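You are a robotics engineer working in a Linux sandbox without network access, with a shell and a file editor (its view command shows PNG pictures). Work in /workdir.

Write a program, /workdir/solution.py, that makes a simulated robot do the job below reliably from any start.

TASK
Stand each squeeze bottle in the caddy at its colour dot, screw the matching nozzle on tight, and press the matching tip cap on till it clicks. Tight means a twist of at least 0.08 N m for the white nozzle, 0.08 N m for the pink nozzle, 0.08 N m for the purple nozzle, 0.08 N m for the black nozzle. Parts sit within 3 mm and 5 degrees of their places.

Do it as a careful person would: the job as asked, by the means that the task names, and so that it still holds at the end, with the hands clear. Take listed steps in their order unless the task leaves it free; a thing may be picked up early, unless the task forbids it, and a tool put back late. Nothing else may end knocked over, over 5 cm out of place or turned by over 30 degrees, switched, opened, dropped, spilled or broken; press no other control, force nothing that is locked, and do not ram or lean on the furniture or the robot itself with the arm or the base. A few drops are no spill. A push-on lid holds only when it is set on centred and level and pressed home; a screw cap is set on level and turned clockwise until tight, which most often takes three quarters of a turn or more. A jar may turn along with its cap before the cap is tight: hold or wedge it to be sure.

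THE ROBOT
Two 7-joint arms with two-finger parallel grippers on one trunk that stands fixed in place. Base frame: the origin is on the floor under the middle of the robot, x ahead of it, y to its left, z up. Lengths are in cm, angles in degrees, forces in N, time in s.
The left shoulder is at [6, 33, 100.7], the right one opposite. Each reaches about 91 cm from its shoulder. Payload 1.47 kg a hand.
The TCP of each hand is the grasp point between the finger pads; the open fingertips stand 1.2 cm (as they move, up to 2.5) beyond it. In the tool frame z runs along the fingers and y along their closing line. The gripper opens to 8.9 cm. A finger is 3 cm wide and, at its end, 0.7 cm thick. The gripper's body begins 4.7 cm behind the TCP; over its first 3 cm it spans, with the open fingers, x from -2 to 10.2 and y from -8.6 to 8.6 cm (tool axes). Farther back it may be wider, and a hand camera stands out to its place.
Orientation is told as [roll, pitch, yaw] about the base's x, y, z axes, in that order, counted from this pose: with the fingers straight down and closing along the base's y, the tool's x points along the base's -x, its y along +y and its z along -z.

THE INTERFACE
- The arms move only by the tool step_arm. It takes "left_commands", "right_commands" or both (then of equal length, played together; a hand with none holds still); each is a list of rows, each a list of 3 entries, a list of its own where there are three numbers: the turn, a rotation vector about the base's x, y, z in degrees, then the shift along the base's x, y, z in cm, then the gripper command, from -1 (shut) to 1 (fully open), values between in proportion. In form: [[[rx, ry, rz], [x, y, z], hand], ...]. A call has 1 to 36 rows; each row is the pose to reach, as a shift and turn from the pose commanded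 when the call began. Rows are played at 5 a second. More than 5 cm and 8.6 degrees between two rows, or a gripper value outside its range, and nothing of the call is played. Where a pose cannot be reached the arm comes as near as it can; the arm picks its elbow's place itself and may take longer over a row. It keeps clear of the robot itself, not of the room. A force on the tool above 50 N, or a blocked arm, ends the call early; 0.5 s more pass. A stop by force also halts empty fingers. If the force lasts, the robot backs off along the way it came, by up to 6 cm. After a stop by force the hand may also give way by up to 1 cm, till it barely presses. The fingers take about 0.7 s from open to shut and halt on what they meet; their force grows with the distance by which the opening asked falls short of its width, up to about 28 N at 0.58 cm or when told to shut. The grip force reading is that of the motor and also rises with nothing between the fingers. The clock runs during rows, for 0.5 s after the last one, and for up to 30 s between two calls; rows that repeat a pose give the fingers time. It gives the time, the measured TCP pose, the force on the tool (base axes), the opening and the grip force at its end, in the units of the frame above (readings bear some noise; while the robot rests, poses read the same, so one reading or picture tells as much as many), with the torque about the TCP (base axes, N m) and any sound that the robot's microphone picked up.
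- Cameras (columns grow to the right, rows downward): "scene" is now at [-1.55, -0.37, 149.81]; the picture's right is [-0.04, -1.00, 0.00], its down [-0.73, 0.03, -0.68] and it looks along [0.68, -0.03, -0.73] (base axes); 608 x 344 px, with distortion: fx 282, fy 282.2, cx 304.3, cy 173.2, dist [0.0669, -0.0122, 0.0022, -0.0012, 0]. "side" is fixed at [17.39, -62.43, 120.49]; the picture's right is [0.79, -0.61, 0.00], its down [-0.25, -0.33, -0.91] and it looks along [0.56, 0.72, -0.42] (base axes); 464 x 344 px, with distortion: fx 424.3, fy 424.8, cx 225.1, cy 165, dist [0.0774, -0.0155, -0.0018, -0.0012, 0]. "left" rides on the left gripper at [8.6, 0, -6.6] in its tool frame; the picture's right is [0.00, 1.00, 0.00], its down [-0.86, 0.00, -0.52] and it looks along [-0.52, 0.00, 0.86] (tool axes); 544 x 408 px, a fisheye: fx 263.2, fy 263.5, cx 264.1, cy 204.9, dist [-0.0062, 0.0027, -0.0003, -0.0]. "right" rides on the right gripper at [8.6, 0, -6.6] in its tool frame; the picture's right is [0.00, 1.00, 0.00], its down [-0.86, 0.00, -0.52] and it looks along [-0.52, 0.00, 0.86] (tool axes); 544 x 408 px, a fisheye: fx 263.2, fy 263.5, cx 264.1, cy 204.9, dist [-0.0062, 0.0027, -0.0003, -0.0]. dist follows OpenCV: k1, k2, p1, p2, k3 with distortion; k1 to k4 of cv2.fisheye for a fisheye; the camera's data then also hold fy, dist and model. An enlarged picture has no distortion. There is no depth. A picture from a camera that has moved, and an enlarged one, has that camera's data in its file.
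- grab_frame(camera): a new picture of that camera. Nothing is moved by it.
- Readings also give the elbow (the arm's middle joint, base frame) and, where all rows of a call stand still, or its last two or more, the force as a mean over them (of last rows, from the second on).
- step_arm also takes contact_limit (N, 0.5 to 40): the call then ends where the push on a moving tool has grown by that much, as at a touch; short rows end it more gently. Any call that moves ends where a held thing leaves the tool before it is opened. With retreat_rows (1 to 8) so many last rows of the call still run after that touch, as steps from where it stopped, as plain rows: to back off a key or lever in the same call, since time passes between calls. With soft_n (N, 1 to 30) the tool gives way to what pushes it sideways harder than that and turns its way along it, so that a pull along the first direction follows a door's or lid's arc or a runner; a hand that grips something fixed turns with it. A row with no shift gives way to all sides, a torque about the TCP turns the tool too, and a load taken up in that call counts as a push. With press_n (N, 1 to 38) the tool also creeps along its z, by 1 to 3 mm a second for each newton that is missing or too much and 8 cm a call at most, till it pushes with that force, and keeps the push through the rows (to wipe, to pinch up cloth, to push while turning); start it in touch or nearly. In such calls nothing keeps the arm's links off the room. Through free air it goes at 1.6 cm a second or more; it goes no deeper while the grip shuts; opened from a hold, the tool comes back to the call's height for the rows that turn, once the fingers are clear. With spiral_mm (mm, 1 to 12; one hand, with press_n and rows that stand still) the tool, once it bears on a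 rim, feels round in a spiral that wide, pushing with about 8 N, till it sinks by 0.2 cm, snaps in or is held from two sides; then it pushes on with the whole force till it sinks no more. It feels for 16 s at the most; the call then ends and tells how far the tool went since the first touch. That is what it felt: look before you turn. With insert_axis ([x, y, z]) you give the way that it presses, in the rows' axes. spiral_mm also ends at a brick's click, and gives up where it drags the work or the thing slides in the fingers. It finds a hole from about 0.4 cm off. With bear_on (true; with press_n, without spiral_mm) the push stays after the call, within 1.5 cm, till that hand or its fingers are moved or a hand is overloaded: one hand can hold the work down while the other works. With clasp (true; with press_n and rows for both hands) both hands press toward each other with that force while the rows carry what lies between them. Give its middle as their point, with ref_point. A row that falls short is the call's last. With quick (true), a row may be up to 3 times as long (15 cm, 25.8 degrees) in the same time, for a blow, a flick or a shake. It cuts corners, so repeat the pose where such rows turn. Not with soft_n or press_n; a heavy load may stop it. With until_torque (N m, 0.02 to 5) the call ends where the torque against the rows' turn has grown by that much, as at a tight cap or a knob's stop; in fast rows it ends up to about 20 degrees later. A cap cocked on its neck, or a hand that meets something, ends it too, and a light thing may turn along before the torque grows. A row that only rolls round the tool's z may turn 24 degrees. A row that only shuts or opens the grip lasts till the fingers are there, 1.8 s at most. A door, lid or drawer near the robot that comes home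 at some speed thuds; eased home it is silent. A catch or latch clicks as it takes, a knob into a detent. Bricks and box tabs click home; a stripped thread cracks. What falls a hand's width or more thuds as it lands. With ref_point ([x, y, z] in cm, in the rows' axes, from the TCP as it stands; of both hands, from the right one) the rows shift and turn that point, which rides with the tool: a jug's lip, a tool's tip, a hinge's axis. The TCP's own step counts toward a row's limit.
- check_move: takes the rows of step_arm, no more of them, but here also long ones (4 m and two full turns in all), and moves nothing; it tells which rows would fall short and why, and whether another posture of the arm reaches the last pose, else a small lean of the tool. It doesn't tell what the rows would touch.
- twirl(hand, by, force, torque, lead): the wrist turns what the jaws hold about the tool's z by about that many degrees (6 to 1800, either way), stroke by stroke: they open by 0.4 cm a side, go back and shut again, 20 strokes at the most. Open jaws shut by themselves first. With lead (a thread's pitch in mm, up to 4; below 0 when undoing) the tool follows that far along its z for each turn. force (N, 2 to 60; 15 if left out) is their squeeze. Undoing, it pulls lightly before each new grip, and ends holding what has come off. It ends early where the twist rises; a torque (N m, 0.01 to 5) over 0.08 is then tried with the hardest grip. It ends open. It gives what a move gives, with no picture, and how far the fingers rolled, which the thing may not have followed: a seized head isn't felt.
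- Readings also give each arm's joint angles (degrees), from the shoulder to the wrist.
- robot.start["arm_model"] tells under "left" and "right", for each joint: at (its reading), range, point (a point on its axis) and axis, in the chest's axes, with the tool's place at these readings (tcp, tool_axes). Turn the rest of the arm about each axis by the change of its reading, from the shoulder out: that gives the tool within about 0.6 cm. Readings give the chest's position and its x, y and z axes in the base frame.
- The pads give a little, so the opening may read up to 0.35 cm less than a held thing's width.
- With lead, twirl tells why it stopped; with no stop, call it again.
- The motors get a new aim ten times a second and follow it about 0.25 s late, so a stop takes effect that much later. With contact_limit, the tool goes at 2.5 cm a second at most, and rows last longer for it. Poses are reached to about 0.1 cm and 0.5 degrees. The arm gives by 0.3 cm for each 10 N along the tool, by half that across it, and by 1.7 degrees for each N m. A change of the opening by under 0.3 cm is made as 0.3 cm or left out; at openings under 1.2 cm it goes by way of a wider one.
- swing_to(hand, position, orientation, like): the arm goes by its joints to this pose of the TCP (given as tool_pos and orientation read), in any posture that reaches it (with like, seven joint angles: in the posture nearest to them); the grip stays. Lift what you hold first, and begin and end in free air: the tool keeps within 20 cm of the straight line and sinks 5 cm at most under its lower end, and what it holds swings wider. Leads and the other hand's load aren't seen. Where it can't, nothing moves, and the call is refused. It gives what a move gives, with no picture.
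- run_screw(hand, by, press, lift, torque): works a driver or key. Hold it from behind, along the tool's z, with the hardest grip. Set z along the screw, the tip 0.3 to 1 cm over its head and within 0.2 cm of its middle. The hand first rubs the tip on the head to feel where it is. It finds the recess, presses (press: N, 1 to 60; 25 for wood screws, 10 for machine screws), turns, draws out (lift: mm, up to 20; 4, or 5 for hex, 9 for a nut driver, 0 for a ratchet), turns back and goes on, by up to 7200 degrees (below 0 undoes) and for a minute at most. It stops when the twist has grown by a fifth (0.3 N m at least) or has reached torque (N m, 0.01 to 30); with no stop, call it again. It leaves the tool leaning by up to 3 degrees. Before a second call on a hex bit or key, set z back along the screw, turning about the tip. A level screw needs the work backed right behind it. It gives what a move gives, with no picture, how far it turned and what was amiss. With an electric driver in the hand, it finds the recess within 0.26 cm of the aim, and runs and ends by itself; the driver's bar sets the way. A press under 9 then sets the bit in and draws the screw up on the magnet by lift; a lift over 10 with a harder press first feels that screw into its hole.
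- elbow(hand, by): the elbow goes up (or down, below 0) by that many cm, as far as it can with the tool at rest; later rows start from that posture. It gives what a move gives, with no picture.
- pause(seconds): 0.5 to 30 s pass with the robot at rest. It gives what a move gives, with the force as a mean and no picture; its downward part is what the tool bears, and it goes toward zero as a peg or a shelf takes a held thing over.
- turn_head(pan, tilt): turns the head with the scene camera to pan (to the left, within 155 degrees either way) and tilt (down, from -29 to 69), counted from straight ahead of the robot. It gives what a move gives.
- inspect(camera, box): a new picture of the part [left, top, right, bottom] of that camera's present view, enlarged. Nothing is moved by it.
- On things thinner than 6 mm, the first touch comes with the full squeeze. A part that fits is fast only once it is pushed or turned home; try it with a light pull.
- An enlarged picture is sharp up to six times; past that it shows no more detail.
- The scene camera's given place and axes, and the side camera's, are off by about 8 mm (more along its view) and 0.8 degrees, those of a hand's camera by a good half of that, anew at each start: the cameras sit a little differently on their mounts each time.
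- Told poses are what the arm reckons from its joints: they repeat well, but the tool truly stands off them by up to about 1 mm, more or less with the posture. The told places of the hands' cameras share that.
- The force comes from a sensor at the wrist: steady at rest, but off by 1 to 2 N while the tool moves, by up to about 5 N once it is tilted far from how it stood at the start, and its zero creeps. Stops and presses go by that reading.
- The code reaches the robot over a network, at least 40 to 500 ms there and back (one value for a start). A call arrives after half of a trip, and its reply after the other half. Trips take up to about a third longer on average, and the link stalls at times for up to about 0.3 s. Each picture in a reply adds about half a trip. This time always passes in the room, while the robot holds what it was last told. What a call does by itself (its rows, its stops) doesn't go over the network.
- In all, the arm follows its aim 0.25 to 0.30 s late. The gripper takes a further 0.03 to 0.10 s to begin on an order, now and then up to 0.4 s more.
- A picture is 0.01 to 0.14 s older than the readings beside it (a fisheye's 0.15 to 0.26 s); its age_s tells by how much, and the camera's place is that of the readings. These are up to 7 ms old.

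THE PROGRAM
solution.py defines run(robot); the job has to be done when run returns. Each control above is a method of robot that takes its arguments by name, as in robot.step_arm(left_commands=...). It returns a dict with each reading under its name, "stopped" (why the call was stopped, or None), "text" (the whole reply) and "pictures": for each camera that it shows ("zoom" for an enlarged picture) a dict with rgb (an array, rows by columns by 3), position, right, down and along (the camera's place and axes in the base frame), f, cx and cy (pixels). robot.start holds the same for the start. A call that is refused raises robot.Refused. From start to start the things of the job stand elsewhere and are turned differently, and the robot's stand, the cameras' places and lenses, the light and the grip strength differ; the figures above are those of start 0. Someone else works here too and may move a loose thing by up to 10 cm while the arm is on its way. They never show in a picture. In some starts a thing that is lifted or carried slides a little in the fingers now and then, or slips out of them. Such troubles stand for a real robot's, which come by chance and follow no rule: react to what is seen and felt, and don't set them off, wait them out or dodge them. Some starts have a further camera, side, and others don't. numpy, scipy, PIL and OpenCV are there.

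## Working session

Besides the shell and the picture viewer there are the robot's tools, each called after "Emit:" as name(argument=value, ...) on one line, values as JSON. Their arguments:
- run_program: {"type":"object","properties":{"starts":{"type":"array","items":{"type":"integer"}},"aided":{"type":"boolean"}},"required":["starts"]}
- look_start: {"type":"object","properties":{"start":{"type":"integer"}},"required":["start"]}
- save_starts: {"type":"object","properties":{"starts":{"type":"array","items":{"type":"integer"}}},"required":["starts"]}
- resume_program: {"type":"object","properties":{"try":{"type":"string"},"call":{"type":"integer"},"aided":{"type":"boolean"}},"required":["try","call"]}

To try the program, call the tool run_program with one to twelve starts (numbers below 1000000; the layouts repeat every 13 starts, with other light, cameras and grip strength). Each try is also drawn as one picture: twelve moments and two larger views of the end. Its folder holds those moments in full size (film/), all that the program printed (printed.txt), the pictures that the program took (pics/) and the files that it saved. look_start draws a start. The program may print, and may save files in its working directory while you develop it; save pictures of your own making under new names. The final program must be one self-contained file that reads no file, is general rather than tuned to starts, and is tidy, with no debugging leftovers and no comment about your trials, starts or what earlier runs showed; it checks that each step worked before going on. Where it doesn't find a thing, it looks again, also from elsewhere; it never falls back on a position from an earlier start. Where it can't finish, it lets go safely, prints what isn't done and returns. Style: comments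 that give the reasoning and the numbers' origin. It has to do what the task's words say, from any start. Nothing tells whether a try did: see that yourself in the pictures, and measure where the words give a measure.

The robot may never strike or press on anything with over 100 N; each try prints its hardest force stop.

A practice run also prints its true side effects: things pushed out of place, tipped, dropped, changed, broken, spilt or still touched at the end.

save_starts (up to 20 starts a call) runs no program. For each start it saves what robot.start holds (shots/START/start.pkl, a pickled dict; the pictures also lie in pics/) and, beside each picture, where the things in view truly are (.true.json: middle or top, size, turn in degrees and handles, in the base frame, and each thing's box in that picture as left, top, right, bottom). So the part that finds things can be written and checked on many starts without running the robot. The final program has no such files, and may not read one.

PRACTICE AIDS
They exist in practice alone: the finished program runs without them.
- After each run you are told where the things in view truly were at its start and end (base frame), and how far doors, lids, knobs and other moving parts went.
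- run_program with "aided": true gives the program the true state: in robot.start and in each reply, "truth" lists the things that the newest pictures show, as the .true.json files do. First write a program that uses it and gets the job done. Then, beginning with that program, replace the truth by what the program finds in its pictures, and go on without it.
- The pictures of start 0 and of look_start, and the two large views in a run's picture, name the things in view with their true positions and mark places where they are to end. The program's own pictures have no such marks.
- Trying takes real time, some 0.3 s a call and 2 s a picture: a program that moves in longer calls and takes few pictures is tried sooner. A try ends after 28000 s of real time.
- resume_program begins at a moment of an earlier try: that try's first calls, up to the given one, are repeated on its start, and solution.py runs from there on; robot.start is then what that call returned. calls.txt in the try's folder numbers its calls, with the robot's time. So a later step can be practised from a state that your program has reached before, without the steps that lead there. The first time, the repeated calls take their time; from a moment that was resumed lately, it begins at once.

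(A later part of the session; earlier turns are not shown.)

```bash
cd /workdir && cat src/e_scene.py src/d_things.py
```

```text
# ---------------------------------------------------------------- the table as last seen

CELL = 0.1              # cm to a cell of the map, a picture from above whose rows go along x and columns along y
MAP = np.array([40.0, -45.0])
MAP_CELLS = (580, 1000)
MAP_X, MAP_Y = np.indices(MAP_CELLS) * CELL + MAP[:, None, None]


def mosaic(views):
    """Join pictures from one place into a map, and tell where they cover it. Each has its own exposure, so it is
    matched to the others where they overlap."""
    rgb, shown = np.zeros((*MAP_CELLS, 3)), np.zeros(MAP_CELLS, bool)
    for view in views:
        uv = view.project(np.dstack([MAP_X, MAP_Y, np.full(MAP_CELLS, TABLE)]))
        tile, inside = sample(view.rgb, uv), view.shows(uv, 1)
        gain = np.median((rgb + 1)[shown & inside] / (tile + 1)[shown & inside], axis=0) if (shown & inside).any() else 1
        rgb, shown = np.where(shown[..., None], rgb, tile * gain), shown | inside
    eye = views[0].eye
    cy, cx = (eye[:2] - MAP) / CELL
    return View({"rgb": rgb, "f": (eye[2] - TABLE) / CELL, "cx": cx, "cy": cy}, pose([[0, 1, 0], [1, 0, 0], [0, 0, -1]], eye)), shown


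def block(T, half_x, half_y, top, rounding=0.0):
    """An upright obstacle: x, y, turn, half sizes, the radius of its corners, and the height of its top."""
    return [T[0, 3], T[1, 3], azimuth(T[:3, 0] + T[:3, 2]), half_x, half_y, rounding, top]


def region(x0, x1, y0, y1, top):
    return [(x0 + x1) / 2, (y0 + y1) / 2, 0, (x1 - x0) / 2, (y1 - y0) / 2, 0, top]


def part_blocks(kind, T, spare=0.0):
    top, middle = apply(T, kind.points)[:, 2].max(), shifted(T, T[:3, :3] @ kind.middle)
    if lies(T):
        return [block(middle, kind.length / 2 + spare, kind.radius + spare, top, spare)]
    # Each step's half width, the radius of its corners, and how far under the top it ends.
    steps = {BOTTLE: [(1.85, 0.39, 1.5), (0.9, 0.9, 0)], NOZZLE: [(1.3, 1.3, 1.9), (0.56, 0.56, 0)], CAP: [(0.69, 0.69, 0)]}
    return [block(T, half + spare, half + spare, top - lower, corner + spare) for half, corner, lower in steps[kind]]


def clearance(centres, radii, blocks):
    """The smallest gap between each set of balls (the last but one axis of `centres`) and the blocks."""
    x, y, turn, half_x, half_y, rounding, top = np.asarray(blocks, np.float32).T
    centres = np.asarray(centres, np.float32)[..., None, :]
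    dx, dy, dz = centres[..., 0] - x, centres[..., 1] - y, centres[..., 2] - top
    cos, sin = np.cos(np.radians(turn)), np.sin(np.radians(turn))
    a, b = np.abs(dx * cos + dy * sin) - half_x + rounding, np.abs(dy * cos - dx * sin) - half_y + rounding
    flat = np.hypot(a.clip(0), b.clip(0)) + np.maximum(a, b).clip(max=0) - rounding
    gap = np.hypot(flat.clip(0), dz.clip(0)) + np.maximum(flat, dz).clip(max=0)
    return (gap.min(-1) - radii).min(-1)


def covered(view, things):
    """Where these (pose, shape) pairs are in the picture, with a little to spare."""
    return grown(sum((silhouette(view, *thing) for thing in things), np.zeros(view.rgb.shape[:2], np.uint8)), 2)


def beyond(T):
    """A map of how far each place lies along the y axis of T."""
    return (MAP_X - T[0, 3]) * T[0, 1] + (MAP_Y - T[1, 3]) * T[1, 1]


def blobs(mask):
    """Each patch of a map as a rectangle: its pose on the table, half sizes and area."""
    for contour in cv2.findContours(mask.astype(np.uint8), cv2.RETR_EXTERNAL, cv2.CHAIN_APPROX_SIMPLE)[0]:
        xy, size, turn = cv2.minAreaRect((contour[:, 0, ::-1] * CELL + MAP).astype(np.float32))
        yield pose(rot(UP * turn), [*xy, TABLE]), np.array(size) / 2 + CELL / 2, cv2.contourArea(contour) * CELL ** 2


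class Scene:
    def __init__(self):
        self.front = self.left = self.caddy = None      # the table's edges (x, y) and the caddy's pose
        self.leaflet = None                             # a pose on the line where it stands, with y pointing into it
        self.pocket = {}                                # colour: the number of the pocket behind its dot
        self.built = {colour: [] for colour in COLOURS}     # colour: the (kind, pose) of what is in place
        self.loose = {}                                 # (kind, colour): the pose of a part recognised on the table
        self.missed = collections.Counter()             # (kind, colour): how often it was looked for in vain
        self.other = np.zeros(MAP_CELLS, bool)          # a map of all else that is on the table ...
        self.litter = []                                # ... and blocks for it
        self.view = self.blind = None                   # the latest map, and where it shows nothing of the table
        self.masks = self.foreign = None                # where it shows each colour, and anything but wood

    def blocks(self, without=None, taking=None):
        """All obstacles but the parts of colour `without` that stand in the caddy, or the loose part `taking`."""
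        robot = [region(-25, 22, -45, 45, 75), region(-10, 8, -9, 9, 165)]          # its trunk and its head's post
        if self.leaflet is None:
            return robot + [region(44, 130, -150, 150, TABLE + 9), region(44, 130, 24, 150, 91.5),
                            region(60, 130, 30, 150, 106), region(80, 130, -150, 150, 125)]
        # The counter stands 2 cm from the table, 17 cm higher, with handles in front and taller things further back.
        # The leaflet leans backward.
        front, left = self.front, self.left
        fixed = [region(front, 130, -150, left, TABLE), region(front - 2, 130, left + 1.8, 150, 91.5),
                 region(front - 5, 130, left + 7, 150, 88), region(front + 14, 130, left + 9, 150, 106),
                 block(self.caddy, *CADDY_HALF, TABLE + 3.2)]
        fixed += [block(shifted(self.leaflet, self.leaflet[:3, 1] * (20 + back)), 28, 20, top) for back, top in ((-0.8, 84), (0.8, 125))]
        parts = [(key[0], T, 0.2) for key, T in self.loose.items() if key != taking]        # these were seen from afar
        parts += [part for colour, stack in self.built.items() if colour != without for part in stack]
        return robot + fixed + self.litter + [b for part in parts for b in part_blocks(*part)]

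    def standing(self):
        """What is in the caddy, as things that may hide others."""
        return [(T, kind.shape) for parts in self.built.values() for kind, T in parts]

    def screens(self):
        return [(self.caddy, CADDY_BODY), *self.standing()]

    def seat(self, colour):
        return self.caddy @ pose(np.eye(3), POCKETS[self.pocket[colour]])

    def goal(self, kind, colour):
        """The part's pose in its place."""
        under = self.built[colour][-1][1] if kind.level else self.seat(colour)
        return pose(self.caddy[:3, :3], under[:3, 3] + UP * SEAT[kind])

    def painted(self, view):
        """Where a picture shows the dots and the parts in the caddy, whose colours tell nothing of loose parts."""
        return covered(view, [(self.caddy, CADDY_MARKS), *self.standing()])

    def find_caddy(self, view, masks):
        patch = cv2.morphologyEx(masks["caddy"].astype(np.uint8), cv2.MORPH_CLOSE, np.ones((11, 11)))
        starts = [] if self.caddy is None else [self.caddy]
        for T, half, _ in blobs(patch):
            if 11 < half.max() < 16.5 and 3 < half.min() < 6.5:
                T[:2, 3] = view.locate(view.project(T[:3, 3]), TABLE + CADDY_TOP)[:2]
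                T = T if half[0] > half[1] else T @ pose(rot(UP * 90), np.zeros(3))
                starts.append(T if T[0, 1] > 0 else T @ pose(rot(UP * 180), np.zeros(3)))
        for T in starts:
            T, score = fit(T, [(view, CADDY_MARKS, self.standing())], FLAT * 1.3, [UP * 4])
            if score > 0.5:
                break
        else:
            raise Trouble("the caddy is not in sight")
        if not self.pocket:
            discs = [silhouette(view, T, [lathe((0.6, d[2]), at=d[:2])]) > 0 for d in DOTS]
            share = np.array([[masks[colour][disc].mean() for disc in discs] for colour in COLOURS])
            order = max(itertools.permutations(range(4)), key=lambda o: share[range(4), o].sum())
            if np.sort(share[range(4), order])[1] < 0.4:
                raise Trouble("the caddy's dots cannot be told apart")
            self.pocket = dict(zip(COLOURS, order))
        # Two looks from afar differ by up to 0.8 cm; beyond that it has been moved, with all that is in it.
        if self.caddy is not None and np.any(np.greater(apart(T, self.caddy), (1, 3))):
            carry = T @ np.linalg.inv(self.caddy)
            self.built = {colour: [(kind, carry @ at) for kind, at in parts] for colour, parts in self.built.items()}
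        return T

    def find_leaflet(self, masks):
        """Its foot is where the white begins behind the caddy. If that is not seen, take it to be right behind."""
        white = masks["white"] & (beyond(self.caddy) > CADDY_HALF[1]) & (np.abs(MAP_Y - self.caddy[1, 3]) < 13)
        columns = np.flatnonzero(white.any(0))
        if len(columns) * CELL < 15:
            return shifted(self.caddy, self.caddy[:3, 1] * 5)
        y, x = MAP_Y[0, columns], MAP_X[white.argmax(0)[columns], 0]
        slope = stats.theilslopes(x, y)[0]
        return pose(rot(UP * azimuth([-slope, -1])), [np.percentile(x - slope * (y - y.mean()), 20), y.mean(), TABLE])

    def update(self, view, wood, blind):
        """Read a new map of the table."""
        masks = {name: mask & ~blind for name, mask in tints(view.smooth, wood).items()}
        if self.caddy is None:
            top = cv2.morphologyEx(masks["wood"].astype(np.uint8), cv2.MORPH_OPEN, np.ones((11, 11)))
            rows, columns = np.flatnonzero(top.sum(1) * CELL > 15), np.flatnonzero(top.sum(0) * CELL > 10)
            if not len(rows) or not len(columns):
                raise Trouble("the table is not in sight")
            self.front, self.left = MAP + CELL * np.array([rows[0], columns[-1]])
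        self.caddy = self.find_caddy(view, masks)
        if self.leaflet is None:
            self.leaflet = self.find_leaflet(masks)
        taken = self.painted(view) | blind
        self.view, self.blind, self.masks = view, blind, {colour: masks[colour] & ~taken for colour in COLOURS}
        self.foreign = (~masks["wood"] & ~taken & ~covered(view, [(self.caddy, CADDY_BODY)])) | np.any(list(self.masks.values()), axis=0)
        # A part matches its old pose by 0.45 to 0.9; moved by a third of its width, it no longer does.
        self.loose = {(kind, colour): T for (kind, colour), T in self.loose.items() if match(view, self.masks[colour], T, kind) > 0.4}
        self.map_litter()

    def unexplained(self, mask):
        """The mask without the parts that have been recognised."""
        return mask & ~covered(self.view, [(T, kind.shape) for (kind, _), T in self.loose.items()])

    def map_litter(self):
        """Blocks for what has not been recognised; out of view, things are taken to be as they were."""
        other = np.where(self.blind, self.other, self.unexplained(self.foreign)) & self.table_map(0.5)
        self.other = cv2.morphologyEx(other.astype(np.uint8), cv2.MORPH_OPEN, np.ones((5, 5))) > 0
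        # Heights go by size: tip caps, nozzles, and the cups, rack and tray, or a bottle while one is missing.
        # Stains are too small, or pass for caps.
        tall = 4.7 if all(self.built[colour] or (BOTTLE, colour) in self.loose for colour in COLOURS) else BOTTLE.length
        self.litter = [block(T, *(half + 0.25), TABLE + (1.7 if area < 3.2 else 3.6 if area < 11 else tall), min(half.min() * 0.6, 1))
                       for T, half, area in blobs(self.other) if area > 0.7]

    def table_map(self, border):
        """Where the table is, in front of the leaflet."""
        return (MAP_X > self.front + border) & (MAP_Y < self.left - border) & (beyond(self.leaflet) < -1)

    def spots(self, kind, colour, lost):
        """Where to look for a part, as (spot, whether it lies in a large patch of this colour): first the patches that
        stand out most at the part's size. One that is `lost` may have fallen in front of its bottle or into its place,
        where it hardly stands out from what has the same colour."""
        patch = self.unexplained(self.masks[colour]) & self.table_map(0)
        size = kind.radius * 0.85 / CELL
        peaks = np.subtract(*(cv2.GaussianBlur(patch.astype(np.float32), (0, 0), s) for s in (size, 2 * size)))
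        labels, _ = ndimage.label(patch)
        large = patch & (np.bincount(labels.ravel())[labels] * CELL ** 2 > 50)
        large = grown(large.astype(np.uint8), 1 / CELL)
        peaks *= np.where(large, 0.5, 1)            # the rack and the gloves are white too
        for _ in range(7):
            _, height, _, at = cv2.minMaxLoc(peaks)
            if height < 0.06:
                break
            for ground in (0, CADDY_TOP):
                spot = self.view.locate(np.array(at), TABLE + ground + kind.length / 2)
                outside = (np.abs(apply(np.linalg.inv(self.caddy), spot)[:2]) - CADDY_HALF).max()
                if outside < 0.3 if ground else outside > -0.3:
                    yield spot, large[at[::-1]]
            cv2.circle(peaks, at, int(2.2 * kind.radius / CELL), 0, -1)
        if lost and len(self.built[colour]) == kind.level:
            yield apply(self.goal(kind, colour), kind.middle), False
            for aside in (0, -1, 1) if kind.level else ():
                yield apply(self.caddy, DOTS[self.pocket[colour]] + [aside * kind.radius * 2, 0.3, kind.length / 2]), False

    def search(self, kind, colour, examine):
        """Note the best pose that `examine` finds for a part, if it is good enough. Parts on the open table score 0.65 to
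        0.95, the rack's pegs 0.6 at most and other things 0.4. One that leans on something or is partly hidden scores
        in between, so less is asked for once it has been missed."""
        missed = self.missed[kind, colour]
        found = (max(0.43, 0.61 - 0.09 * missed), None)
        for spot, large in self.spots(kind, colour, missed > 0):
            score, T = examine(spot)
            if score > max(found[0], 0.61 * large):
                found = score, T
            if found[0] > 0.72:
                break
        if found[1] is None:
            self.missed[kind, colour] += 1
        else:
            self.loose[kind, colour] = found[1]
            self.map_litter()


# ---------------------------------------------------------------- the things (sizes measured in close-ups)

TABLE = 74.0            # height of the table top, found by touch
COLOURS = ("white", "pink", "purple", "black")
FLAT = np.eye(3)[:2]


def rounded(half, height, r):
    corner = r * np.array([heading(a) * math.cos(e) + UP * math.sin(e) for a in (0, 30, 60, 90) for e in (0, .5, 1, 1.57)])
    corner += [half - r, half - r, height / 2 - r]
    return Piece(np.vstack([corner * s for s in itertools.product((-1, 1), repeat=3)]) + UP * height / 2)


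class Kind:
    """A kind of part. Its frame has the origin in the middle of its base and z along its axis. `tilts` are the
    ways it can rest: upright (0), on its side (90), on its skirt's edge and its tip (120), or upside down (180)."""

    def __init__(self, name, level, radius, length, tilts, shape):
        self.name, self.level, self.radius, self.length, self.tilts, self.shape = name, level, radius, length, tilts, shape
        self.middle = UP * length / 2
        self.points = np.vstack([piece.points for piece in shape])

    def resting(self, xy, az, tilt, ground=TABLE):
        """Its pose on a surface at the height `ground`, with its middle over xy."""
        R = rot(UP * az) @ rot([0, tilt, 0])
        return pose(R, np.r_[xy[:2], ground - ((self.points - self.middle) @ R[2]).min()] - R @ self.middle)

    def ground(self, T):
        return apply(T, self.points)[:, 2].min()


BOTTLE = Kind("bottle", 0, 1.85, 7.6, (0, 90),
              [rounded(1.85, 6.0, 0.39), lathe((1.25, 5.5), (1.25, 6.1)), lathe((0.81, 5.5), (0.81, 7.6)), lathe((0.69, 7.6))])
NOZZLE = Kind("nozzle", 1, 1.28, 3.5, (0, 90, 120),
              [lathe((1.29, 0), (1.29, 1.43), (1.19, 1.61)), lathe((0.56, 1), (0.56, 2.4)), lathe((0.3, 2), (0.3, 3.1), (0.18, 3.5))])
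CAP = Kind("tip cap", 2, 0.65, 1.65, (0, 90, 180),
           [lathe((0.625, 0.05), (0.625, 1.47), (0.5, 1.65)), lathe((0.69, 0), (0.57, 0.6)), lathe((0.5, 1.65)), lathe((0.42, 0))])
# How high each part's base ends over the base of the one under it (for a nozzle: when set on, before it is turned).
SEAT = {BOTTLE: 0.0, NOZZLE: 7.2, CAP: 2.38}

# The caddy's frame lies on the table under its middle, with y across it, from the dots toward the pockets.
CADDY_HALF, CADDY_TOP = np.array([12.5, 3.75]), 3.08
POCKETS = [np.array([x, 0.755, 0.8]) for x in (-9, -3, 3, 9)]         # middles of the pockets' floors
DOTS = [np.array([x, -2.5, CADDY_TOP]) for x in (-9, -3, 3, 9)]
CADDY_MARKS = [cuboid(p[0] + np.array([-1.95, 1.95]), p[1] + np.array([-1.95, 1.95]), [CADDY_TOP]) for p in POCKETS]
CADDY_MARKS += [lathe((0.845, CADDY_TOP), at=d[:2]) for d in DOTS]
CADDY_BODY = [cuboid(*np.outer(CADDY_HALF, (-1, 1)), (0, CADDY_TOP))]


def finger_shape(width):
    """Both fingers in the tool frame: each a blade with a pad inside and a rib outside."""
    def plate(half, ys, end, r):
        rim = [(half - r + r * math.cos(a), end - r + r * math.sin(a)) for a in np.linspace(0, 1.57, 5)] + [(half, tip - 4.5)]
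        return Piece([(side * x, y, z) for x, z in rim for y in ys for side in (-1, 1)])

    tip, shape = tip_reach(width), []
    for s in (-1, 1):
        y = s * (width / 2 + np.array([0, 0.21, 0.3, 0.71, 1.41]))
        shape += [plate(1.465, y[[0, 2]], tip - 0.137, 0.28), plate(1.57, y[[1, 3]], tip, 0.36),
                  cuboid((-0.75, 0.75), y[[2, 4]], (tip - 4.5, tip - 1.12))]
    return shape


def knuckles(width):
    """What hides the view behind the fingers: their links and the palm."""
    tip, half = tip_reach(width), width / 2
    return [cuboid((-2, 2), (s * (half - 0.05), s * 9), (-9, tip - 3.05)) for s in (-1, 1)] + [cuboid((-2.2, 2.2), (-6, 6), (-12, -4.4))]


def lies(T):
    return abs(T[2, 2]) < 0.7


# ---------------------------------------------------------------- telling things by colour and outline

def tints(rgb, wood):
    """Masks of the colours, judged against the table's wood so that the light's cast and strength drop out.
    In log ratios to green, wood stays within 0.04 of zero; white reads (red -0.11, blue 0.18), black the same but
    three times darker, pink (0.85, 0.7), purple (0.2, 0.8) and the caddy (0.15, -0.17). A top that mirrors the lamp
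    reads half as deep in colour, and a black one nearly as light as shaded white, so the masks overlap."""
    r, light, b = np.moveaxis(np.log((rgb + 8) / (wood + 8)), -1, 0)
    red, blue = r - light, b - light
    grey = (blue - red > 0.16) & (blue < 0.42) & (np.abs(red + 0.09) < 0.16) & (blue > 0.06)
    return {"white": grey & (light > -0.6),
            "black": (grey & (light < -0.3)) | ((light < -1.15) & (np.hypot(red, blue) < 0.4)),
            "pink": (red > 0.22) & (blue > 0.3) & (red > 0.62 * blue),
            "purple": (blue > 0.38) & (red > -0.1) & (red < 0.62 * blue),
            "caddy": (red - blue > 0.17) & (blue < -0.05) & (red > 0.04) & (red < 0.4),
            "wood": (np.hypot(red, blue) < 0.11) & (light > -0.9)}


def silhouette(view, T, shape):
    mask = np.zeros(view.rgb.shape[:2], np.uint8)
    for piece in shape:
        uv = view.project(apply(T, piece.points))
        cv2.fillConvexPoly(mask, cv2.convexHull(np.rint(uv * 8).astype(np.int32)), 1, shift=3)
    return mask


def grown(mask, pixels):
    return cv2.dilate(mask, np.ones((2 * int(pixels) + 1,) * 2, np.uint8)) > 0


def surround(view, inside, kind, spot):
    """Weights for a silhouette: 1 inside it, and -1 in a band round it."""
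    return 2.0 * inside - grown(inside, max(2, 0.3 * kind.radius * view.scale(spot)))


def match(view, mask, T, kind):
    """How well a part at T explains a colour's mask: the share of it that is covered, less what spills round it."""
    inside = silhouette(view, T, kind.shape)
    return np.sum(surround(view, inside, kind, T[:3, 3]) * mask) / max(1, np.count_nonzero(inside))


def recognise(view, masks, kind, colour, spot, screens):
    """The resting pose in which this part best explains the picture, with a score up to 1. `spot` is about where it
    is, half its length over the surface that it rests on."""
    seen = cv2.GaussianBlur(masks[colour].astype(np.float32), (0, 0), 0.12 * view.scale(spot))
    reach, ground = int(0.45 * kind.length * view.scale(spot)), spot[2] - kind.length / 2

    def slide(az, tilt):
        """Move this guess's silhouette over the mask to where it fits best."""
        T = kind.resting(spot, az, tilt, ground)
        middle, weights = apply(T, kind.middle), surround(view, silhouette(view, T, kind.shape), kind, spot).astype(np.float32)
        x, y, w, h = cv2.boundingRect(np.uint8(weights != 0))
        if not w * h:
            return -math.inf, az, spot
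        window = np.pad(seen, reach)[y:y + h + 2 * reach, x:x + w + 2 * reach]
        _, cover, _, at = cv2.minMaxLoc(cv2.matchTemplate(window, weights[y:y + h, x:x + w], cv2.TM_CCORR))
        return cover - 0.3 * np.count_nonzero(weights > 0), az, view.locate(view.project(middle) + at - reach, middle[2])

    results = [(0.0, None)]
    for tilt in kind.tilts if np.isclose(ground, (TABLE, TABLE + CADDY_TOP)).any() else (0,):
        turns = range(0, 360, 20) if tilt % 180 else range(0, 90, 18) if kind is BOTTLE else [0]
        guesses = sorted((slide(az, tilt) for az in turns), key=lambda guess: -guess[0])[:3]
        if kind is CAP and tilt == 90:          # its two ends look nearly alike
            guesses = [(cover, az + flip, xy) for cover, az, xy in guesses[:2] for flip in (0, 180)]
        if kind is BOTTLE and not tilt:         # seen against the rack, a white one is told by its edges alone
            guesses += [(0, az, spot) for az in turns]
        for _, az, xy in guesses:
            T, edges = fit(kind.resting(xy, az, tilt, ground), [(view, kind.shape, screens)], FLAT * 0.5 * kind.radius,
                           [UP * 18] if len(turns) > 1 else [], kind.middle)
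            matches = {name: match(view, masks[name], T, kind) for name in COLOURS}
            if view.shows(view.project(apply(T, kind.points))).all() and max(matches, key=matches.get) == colour:
                results.append((0.6 * edges + 0.4 * matches[colour], T))
    return max(results, key=lambda result: result[0])
```

```bash
cd /workdir && cat src/f_move.py
```

```text
# ---------------------------------------------------------------- planning motions

class Room:
    """How near an arm comes to things, with its jaws at some opening and perhaps a part (kind, pose in the tool
    frame) in them."""

    def __init__(self, kin, blocks, opening, held=None, other=None):
        self.kin, self.blocks, self.other = kin, np.array(blocks), other
        self.hand = hand_balls(opening)
        if held is not None:
            kind, at = held
            r = kind.radius * 1.1
            axis = apply(at, np.linspace(r * 0.7, kind.length - r * 0.4, 4)[:, None] * UP)
            self.hand = np.vstack([self.hand, np.column_stack([axis, np.full(4, r)])])

    def gap(self, centres, radii):
        gap = clearance(centres, radii, self.blocks)
        if self.other is not None:
            apart = np.linalg.norm(centres[..., None, :] - self.other[0], axis=-1) - self.other[1]
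            gap = np.minimum(gap, (apart.min(-1) - radii).min(-1) - 2)
        return gap

    def hand_gap(self, T):
        return self.gap(apply(T, self.hand[:, :3]), self.hand[:, 3])

    def arm_gap(self, q):
        return self.gap(*self.kin.balls(q)[:2]) - 1.8       # the links' sizes and the counter's place are known only roughly

    def whole_gap(self, q):
        _, _, R, tcp = self.kin.balls(q)
        hand = np.einsum("nij,mj->nmi", R, self.hand[:, :3]) + tcp[:, None]
        return np.minimum(self.arm_gap(q), self.gap(hand, self.hand[:, 3]))

    def strain(self, q):
        """A posture's cost: near a joint's limit, near things, with the elbow nearly straight or swung far out."""
        q = np.atleast_2d(q)
        return (1.5 * (20 - self.kin.slack(q)).clip(0) + 8 * (4 - self.arm_gap(q)).clip(0) + (50 - q[:, 3]).clip(0)
                + 0.1 * np.abs(q[:, 2]))

    def through(self, q, poses):
        """The highest strain on straight moves from posture q through these poses; infinite if they cannot be made."""
        passed = [q]
        for T in poses:
            passed.append(self.kin.follow(passed[-1], T))
            if passed[-1] is None:
                return math.inf
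        passed = np.array(passed)
        return self.strain(passed).max() if self.arm_gap(passed).min() > 0 else math.inf

    def stances(self, poses):
        """(cost, posture) pairs at the first pose from which straight moves lead through the others."""
        if min(self.hand_gap(T) for T in poses) < 0 or not len(self.kin.postures(poses[-1])):
            return []
        q, found = self.kin.postures(poses[0]), []
        q = q[self.arm_gap(q) > 0] if len(q) else q
        q = q[np.argsort(self.strain(q))] if len(q) else q
        for _ in range(12):
            if len(q):
                found.append((self.through(q[0], poses[1:]), q[0]))
                q = q[np.abs(q - q[0]).max(1) > 18]
        return sorted((f for f in found if f[0] < math.inf), key=lambda f: f[0])

    def along(self, start, poses, stances):
        """Postures from `start` to one of the stances that keep the tool on these poses: the shortest way through
        all postures of all the poses, so that the elbow and the wrist may change sides on the way."""
        layers = [start[None]]
        ends = np.minimum(self.whole_gap(np.array([start, stances[0][1]])) - 0.1, 0.7)
        for T in poses:
            margin = min([0.7] + [e for e, P in zip(ends, (poses[0], poses[-1])) if math.dist(T[:3, 3], P[:3, 3]) < 5])
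            for nearer in range(0, 13, 2):          # some turns of the tool are in reach only nearer to the robot
                q = self.kin.postures(shifted(T, [-nearer, 0, 0]))
                if len(q) > 3:
                    break
            if not len(q) or self.hand_gap(shifted(T, [-nearer, 0, 0])) < margin:
                return None
            layers.append(q[self.arm_gap(q) > min(margin, 0.3)])
        layers.append(np.array([q for _, q in stances]))
        nodes, layer = np.vstack(layers), np.repeat(range(len(layers)), [len(q) for q in layers])
        a, b = spatial.cKDTree(nodes).query_pairs(24, p=np.inf, output_type="ndarray").T
        keep = np.abs(layer[a] - layer[b]) < 2
        a, b, toll = a[keep], b[keep], 1 + self.strain(nodes) / 25
        lengths = (np.linalg.norm(nodes[a] - nodes[b], axis=1) + 0.01) * (toll[a] + toll[b]) / 2
        graph = sparse.csr_matrix((lengths, (a, b)), shape=(len(nodes),) * 2)
        far, previous = sparse.csgraph.dijkstra(graph, directed=False, indices=0, return_predecessors=True)
        total = far[-len(stances):] + 8 * np.array([cost for cost, _ in stances])
        if not np.isfinite(total.min()):
            return None
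        way = [len(nodes) - len(stances) + total.argmin()]
        while way[-1]:
            way.append(previous[way[-1]])
        return nodes[way[::-1]]

    def hops(self, way, stray):
        """Cut a way into swings that are clear, and short enough for the tool to stray little from a straight line."""
        gaps, hops, i = self.whole_gap(way), [], 0
        while i < len(way) - 1:
            for j in range(len(way) - 1, i, -1):
                if np.abs(way[j] - way[i]).max() < 45:
                    q = np.linspace(way[i], way[j], 12)
                    tcp = self.kin.links(q)[3]
                    off = tcp - np.linspace(tcp[0], tcp[-1], 12)
                    straight = np.linalg.norm(off, axis=1).max() < stray and off[:, 2].min() > -2
                    if straight and self.whole_gap(q).min() > min(1.5 if j > i + 1 else 0.3, gaps[i] - 0.15, gaps[j] - 0.15):
                        break
            else:
                return None
            hops.append(way[j])
            i = j
        return hops

    def route(self, start, goal, stances, carrying):
        """Swings from posture `start` to a stance at the pose `goal`. A part is carried as low as can be, so that it
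        does not fall far if it slips."""
        here = self.kin.tool_pose(start)
        x, y, z, w = Rotation.from_matrix(goal[:3, :3] @ here[:3, :3].T).as_quat()
        twist = wrap(2 * math.degrees(math.atan2(z, w)))
        level = turned(goal, -twist * UP, goal[:3, 3])
        size = max(math.dist(here[:3, 3], goal[:3, 3]) / 3, np.linalg.norm(rotvec(level[:3, :3] @ here[:3, :3].T)) / 10)
        # The tool may swing round the upright either way, and while, before or after it tilts and travels.
        for (rise, back), timing, turn in itertools.product(((0, 0), (3, 0), (6, 0), (4, 6), (10, 3), (16, 6), (24, 6)), (0, 1, -1),
                                                            (twist, twist - math.copysign(360, twist))):
            shares = np.linspace(0, 1, int(max(size, abs(turn) / 12) * (1 + abs(timing))) + 2)
            poses = [between(here, level, np.clip((1 + abs(timing)) * s - (timing > 0), 0, 1)) for s in shares]
            poses = [turned(T, UP * turn * np.clip((1 + abs(timing)) * s - (timing < 0), 0, 1), T[:3, 3]) for T, s in zip(poses, shares)]
            lifts, aside = np.linspace(0, 1, rise // 3 + 1)[:-1], np.array([-back, 0, rise])
            poses = ([shifted(here, aside * s) for s in lifts] + [shifted(T, aside) for T in poses]
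                     + [shifted(goal, aside * s) for s in lifts[::-1]])
            way = self.along(start, poses, stances)
            hops = None if way is None else self.hops(way, 2.5 if carrying else 7)
            if hops is not None:
                return hops
        # Failing that: rise and draw back, swing the joints straight over, and come down again.
        for (rise, back), (_, q) in itertools.product(((0, 0), (5, 0), (6, 4), (12, 0), (12, 8), (20, 12), (28, 16)), stances):
            legs = [[start], [q]]
            for leg, s in itertools.product(legs, (0.25, 0.5, 0.75, 1)):
                further = self.kin.follow(leg[-1], shifted(self.kin.tool_pose(leg[0]), [-back * s, 0, rise * s]))
                leg += [further] if further is not None and rise else []
            way = np.array([*legs[0], *np.linspace(legs[0][-1], legs[1][-1], 30)[1:-1], *legs[1][::-1]])
            hops = self.hops(way, 7) if self.whole_gap(way)[3:-3].min() > 1.5 else None
            if hops is not None:
                return hops
        return None


# ---------------------------------------------------------------- grasps

HOVER = 6.0             # over a part, high enough for the open fingers to clear it and the camera to see it
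ABOVE = 4.0             # over its place, where the held part clears the pocket, the neck or the tip by 1.5 cm or more
STROKE_OPENING = 3.5    # the jaws between two turns of a nozzle, nearly 0.5 cm clear of it on either side
STAND_BACK = 10.0       # from there, the camera sees that place beyond the fingertips

# Along a part's axis: the middle of what the pads grip, and how low the fingers may reach and still clear the caddy,
# the bottle's shoulder or the nozzle's skirt when the part is in place.
GRIP_AT = {BOTTLE: (4.5, 3.5), NOZZLE: (0.72, -0.45), CAP: (0.75, -0.35)}


def pinch(kind, foot, az, lean):
    """The tool at an upright part, the fingers' lower corner at the height of `foot` and just past the axis."""
    R = tool_axes(az, lean)
    return pose(R, foot + heading(az) * min(0.3, 0.06 * lean - 1.5) - R @ [-1.5, 0, tip_reach(2 * kind.radius)])


def floor_for(kind, T):
    """The lowest that the fingertips' corners (balls of 0.36 cm) go; near a bottle they need not come so near the ground."""
    return kind.ground(T) + 0.36 + (0.8 if kind is BOTTLE else 0.14)


def straddle(kind, T, opening, lean, roll):
    """The tool across a lying part, leaning along it and rolled about it, with the fingertips just off the table;
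    None if the pads would hold too little of it."""
    (middle, low), az, tip = GRIP_AT[kind], azimuth(T[:3, 2]), tip_reach(2 * kind.radius)
    point, axis, side = apply(T, UP * middle), T[:3, 2], rot(heading(az) * roll)
    R, down = side @ tool_axes(az, lean), side @ -UP
    corners = np.array([(x, y * (opening / 2 + 0.35), tip - 0.36) for x in (-1.21, 1.21) for y in (-1, 1)]) @ R.T
    tcp = point + down * (floor_for(kind, T) - point[2] - corners[:, 2].min()) / down[2]
    s = np.arange(-6, 6, 0.05)
    x, _, z = ((point + s[:, None] * axis - tcp) @ R).T
    padded = s[(np.abs(x) < 1.4) & (z < tip - 0.3) & (z > tip - 3.2)]
    if len(padded) * 0.05 < 1.5:
        return None
    along = max(-padded.mean(), low - middle + 0.36 - ((tcp + corners - point) @ axis).min())
    return pose(R, tcp + heading(az) * along / (heading(az) @ axis))


def grasps(kind, T):
    """Ways to take a part that rests at T, as (cost, tool pose or None, opening)."""
    found, az = [], azimuth(T[:3, 2] if lies(T) else T[:3, 0])
    for extra, spare in ((0, 1.4), (12, 0.7)):
        opening = 2 * kind.radius + spare
        if lies(T):
            for lean, roll in itertools.product((-30, -20, -12, 0, 15, 30, 45), (0,) if kind is BOTTLE else (0, -8, 8, -16, 16)):
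                cost = extra + 2.5 * abs(roll) + (1.0 if kind is CAP else 0.15) * abs(lean)
                found.append((cost, straddle(kind, T, opening, lean, roll), opening))
        else:
            for turn, lean, low in itertools.product(az + np.arange(0, 360, 90) if kind is BOTTLE else range(-105, 106, 15),
                                                     (38, 48, 58, 68), (3.5, 4.4) if kind is BOTTLE else (0.02,)):
                cost = extra + 0.4 * abs(lean - 48) + 8 * (low > 4) + 0.05 * abs(wrap(turn))
                found.append((cost, pinch(kind, np.r_[T[:2, 3], kind.ground(T) + low], turn, lean), opening))
    return found


def tweaks(kind, T, turn):
    """Holds that are only good enough for dragging a part, whichever way it points, as (cost, tool pose, opening), with
    the tool in steps of 15 degrees from the azimuth `turn`. The pads have to meet it near where it is widest."""
    points, tip, floor, found = apply(T, kind.points), tip_reach(2 * kind.radius), floor_for(kind, T), []
    for az, lean in itertools.product(turn + np.arange(0, 360, 15), (-50, -38, -25, -15, -8, 0, 8, 15, 25, 38, 50, 62, 75)):
        R = tool_axes(az, lean)
        y = points @ R[:, 1]
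        middle = points.mean(0) + R[:, 1] * ((y.max() + y.min()) / 2 - y.mean())
        corner = R @ [math.copysign(1.21, -lean), 0, tip - 0.36]
        for along in np.arange(-3, 3.1, 0.25):
            tcp = np.r_[middle[:2], floor] + heading(az) * along - corner
            x, _, z = ((points - tcp) @ R).T
            depth = np.minimum(1.465 - np.abs(x), tip - 0.137 - z)       # how far each point lies inside the pads' outline
            if np.any(depth > 0.05) and np.ptp(y[depth > 0.05]) > max(0.55, 0.9 * np.ptp(y[depth > -0.4])):
                cost = 60 * (1 - np.ptp(y[depth > 0.05]) / np.ptp(y)) - 40 * min(0.8, depth[y == y.max()][0], depth[y == y.min()][0])
                found += [(cost + extra, pose(R, tcp), min(FULL_OPEN, np.ptp(y) + spare)) for extra, spare in ((0, 1.4), (8, 0.7))]
    return found


def pinched(kind, tool, T):
    """The pose in the tool frame of the part at T, once the pads have brought it to the middle and square to them."""
    at = np.linalg.inv(tool) @ T
    axis = unit(at[:3, 2] * [1, 0, 1])
    R = np.column_stack([np.cross([0, 1, 0], axis), [0, 1, 0], axis])
    return pose(R, apply(at, kind.middle) * [1, 0, 1] - R @ kind.middle)


def fits_on(kind, grip):
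    """Whether a part that is held so can be set in its place: when it is upright, the camera is on top, the fingers lean
    between 30 degrees and level, and they leave its lower end free."""
    corners = [(x, 0, tip_reach(2 * kind.radius) - 0.36) for x in (-1.21, 1.21)]
    lowest = apply(np.linalg.inv(grip), corners)[:, 2].min() - 0.36
    return grip[0, 2] > 0.5 and grip[2, 2] < 0.04 and lowest > GRIP_AT[kind][1] - 0.2


def effort(q, stances):
    """The cost of the best stance, counting the joints' travel from posture q."""
    return min(cost + 0.06 * np.linalg.norm(stance - q) for cost, stance in stances)


def descent(tool):
    """The poses on the way down to a part on the table."""
    return [shifted(tool, UP * HOVER), shifted(tool, UP * 2), tool]


def stroke(foot, az, lean, sweep):
    """The poses on the way down to a nozzle on its bottle, and through one clockwise stroke."""
    poses = [pinch(NOZZLE, foot, az - a, lean) for a in np.linspace(0, sweep, 6)]
    return [shifted(poses[0], UP * HOVER), *poses]


def approach(tool):
    """The poses on the way to setting a part down: standing back to look, above the place, and at it."""
    back = shifted(tool, UP * 1.5 - tool[:3, 2] * STAND_BACK)
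    above = shifted(tool, UP * ABOVE)
    return [back, between(back, above, 0.5), above, tool]


class Planner:
    """Chooses the arm, the grasp and the postures for a part's way from the table to its place."""

    def __init__(self, scene, kins):
        self.scene, self.kins = scene, kins
        self.failed = []            # tool poses at which a grasp did not work

    def ranked(self, holds):
        """Ways to take a part, cheapest first; those that have failed count as dearer."""
        found = [(cost + 30 * sum(np.all(np.less(apart(tool, bad), (1, 10))) for bad in self.failed), tool, opening)
                 for cost, tool, opening in holds if tool is not None]
        return sorted(found, key=lambda grasp: grasp[0])

    def placings(self, hand, kind, colour, grip):
        """For a part held at `grip` (its pose in the tool frame): pairs of its pose in its place and the stances for that."""
        goal, found = self.scene.goal(kind, colour), []
        room = Room(self.kins[hand], self.scene.blocks(without=colour), 2 * kind.radius + 0.8)
        tool = goal @ np.linalg.inv(grip)
        square = azimuth(goal[:3, 1]) - azimuth(np.cross(UP, tool[:3, 1]))
        for az in (0, -90, 90) if kind is BOTTLE else range(-75, 76, 15):
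            at = turned(goal, UP * (round(square / 90) * 90 + az if kind is BOTTLE else square + az), goal[:3, 3])
            stances = room.stances(approach(at @ np.linalg.inv(grip)))
            if stances:
                found.append((at, [(cost + 0.15 * abs(az), q) for cost, q in stances]))
        return found

    def picking(self, hand, tool, opening, blocks):
        return Room(self.kins[hand], blocks, opening).stances(descent(tool))

    def direct(self, kind, colour, T, blocks, at_work):
        """The cheapest (cost, hand, tool pose, opening, stances) for taking the part at T straight to its place."""
        best, placed = (math.inf,), {}
        for cost, tool, opening in self.ranked(grasps(kind, T)):
            grip = pinched(kind, tool, T)
            for hand in self.kins if cost < best[0] and fits_on(kind, grip) else ():
                stances = self.picking(hand, tool, opening, blocks)
                if stances:
                    key = hand, round(grip[2, 2], 2)
                    if key not in placed:
                        placed[key] = self.placings(hand, kind, colour, grip)
                    if placed[key]:
                        onward = [stance for _, ways in placed[key] for stance in ways]
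                        stances = sorted(((own + effort(q, onward), q) for own, q in stances), key=lambda stance: stance[0])
                        total = cost + stances[0][0] + 8 * (hand != at_work)
                        best = min(best, (total, hand, tool, opening, stances), key=lambda plan: plan[0])
        return best

    def clearings(self, kind, blocks):
        """Free places on the table for a part, best first: in the middle of both arms' reach, and with room around."""
        scene = self.scene
        x, y = np.meshgrid(np.arange(scene.front + 7, 68, 1.5), np.arange(-24, min(scene.left - 8, 24), 1.5))
        spots = np.column_stack([x.ravel(), y.ravel(), np.full(x.size, TABLE + 0.5)])
        around = [b for b in blocks if b[6] > TABLE + 0.5]
        free = clearance(spots[:, None], np.array([kind.length / 2]), around)
        cost = 0.25 * np.hypot(spots[:, 0] - 60, spots[:, 1] - scene.caddy[1, 3] / 3) - free.clip(max=5)
        chosen = []
        for i in np.argsort(cost):
            if free[i] > 1.5 and len(chosen) < 5 and all(math.dist(spots[i], other) > 5 for other in chosen):
                chosen.append(spots[i])
        return chosen

    def detour(self, kind, colour, T, blocks):
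        """For a part with no direct way: (hand, tool pose, opening, stances, a pose on the table that has one)."""
        picks = {}          # the best for each hand and each way that the part may point in it
        for cost, tool, opening in self.ranked(grasps(kind, T)):
            for hand in self.kins:
                key = hand, *pinched(kind, tool, T)[:3, 2].round(1)
                if key not in picks and len(picks) < 12 and (stances := self.picking(hand, tool, opening, blocks)):
                    picks[key] = cost + stances[0][0], hand, tool, opening, stances
        tilt = 0 if T[2, 2] > 0.7 else 90
        turns = [0, 35, -35, 70, -70, 100, -100, 180] if tilt else [0, -25, 25, 45] if kind is BOTTLE else [0]
        for spot, az in itertools.product(self.clearings(kind, blocks) if picks else (), turns):
            rest = kind.resting(spot, az, tilt)
            if self.direct(kind, colour, rest, blocks, None)[0] < 100:
                for _, hand, tool, opening, stances in sorted(picks.values(), key=lambda pick: pick[0]):
                    if self.settings(hand, kind, rest, pinched(kind, tool, T), blocks):
                        return hand, tool, opening, stances, rest
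        return None

    def dragging(self, kind, T, blocks):
        """For a part that is too hemmed in to be taken: (hand, the tool's poses from above it to a freer place on the
        table, opening, stances)."""
        points, around = apply(T, kind.points), [b for b in blocks if b[6] > TABLE + 0.5]
        ends = []
        for az, far in itertools.product(range(0, 360, 20), (4, 7)):
            way, drop = heading(az) * far, UP * (TABLE - kind.ground(T))
            gaps = clearance(points + np.array([UP * 0.3 + way * s for s in np.linspace(0, 1, 8)] + [way + drop])[:, None], 0, around)
            x, y, _ = points.mean(0) + way
            if gaps.min() > min(0, gaps[0]) - 0.05 and gaps[-1] > 0.8 and x > self.scene.front + 4 and y < self.scene.left - 4:
                ends.append((0.3 * math.dist((x, y), (60, 0)) + 0.2 * far - min(gaps[-1], 3), way, drop))
        for _, tool, opening in self.ranked(tweaks(kind, T, azimuth(self.scene.caddy[:3, 0]))) if ends else ():
            for hand, kin in self.kins.items():
                room = Room(kin, blocks, opening)
                if room.hand_gap(tool) > 0 and room.stances(descent(tool)):
                    for _, way, drop in sorted(ends, key=lambda end: end[0])[:8]:
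                        poses = descent(tool) + [shifted(tool, d) for d in (UP * 0.3, UP * 0.3 + way / 2, UP * 0.3 + way, way + drop)]
                        if stances := room.stances(poses):
                            return hand, poses, opening, stances
        return None

    def settings(self, hand, kind, rest, grip, blocks):
        """Tool poses, each with its stances, that put a held part down at `rest`, or as near over it as the fingers allow."""
        for lift in (0, 0.4, 1, 1.6):
            step = 180 if lies(rest) else 90 if kind is BOTTLE else 30
            tools = [shifted(rest @ pose(rot(UP * a), np.zeros(3)) @ np.linalg.inv(grip), UP * lift) for a in range(0, 360, step)]
            found = [(tool, stances) for tool in tools if (stances := self.picking(hand, tool, 2 * kind.radius + 0.8, blocks))]
            if found:
                return found
        return []

    def strokes(self, colour, foot, at_work):
        """The best (hand, lean, azimuth, sweep, stances) for turning a nozzle clockwise, stroke by stroke."""
        best, blocks = (math.inf,), self.scene.blocks(without=colour)
        options = [(0.8 * (70 - sweep) + 0.5 * abs(lean - 48) + 8 * (hand != at_work), hand, lean, az, sweep) for hand in self.kins
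                   for lean in (36, 48, 60) for az in range(-45, 91, 15) for sweep in (70, 55, 40, 25)]
        for cost, hand, lean, az, sweep in sorted(options):
            if cost < best[0]:
                stances = Room(self.kins[hand], blocks, STROKE_OPENING).stances(stroke(foot, az, lean, sweep))
                if stances and cost + stances[0][0] < best[0]:
                    best = (cost + stances[0][0], hand, lean, az, sweep, stances)
        return best[1:]
```

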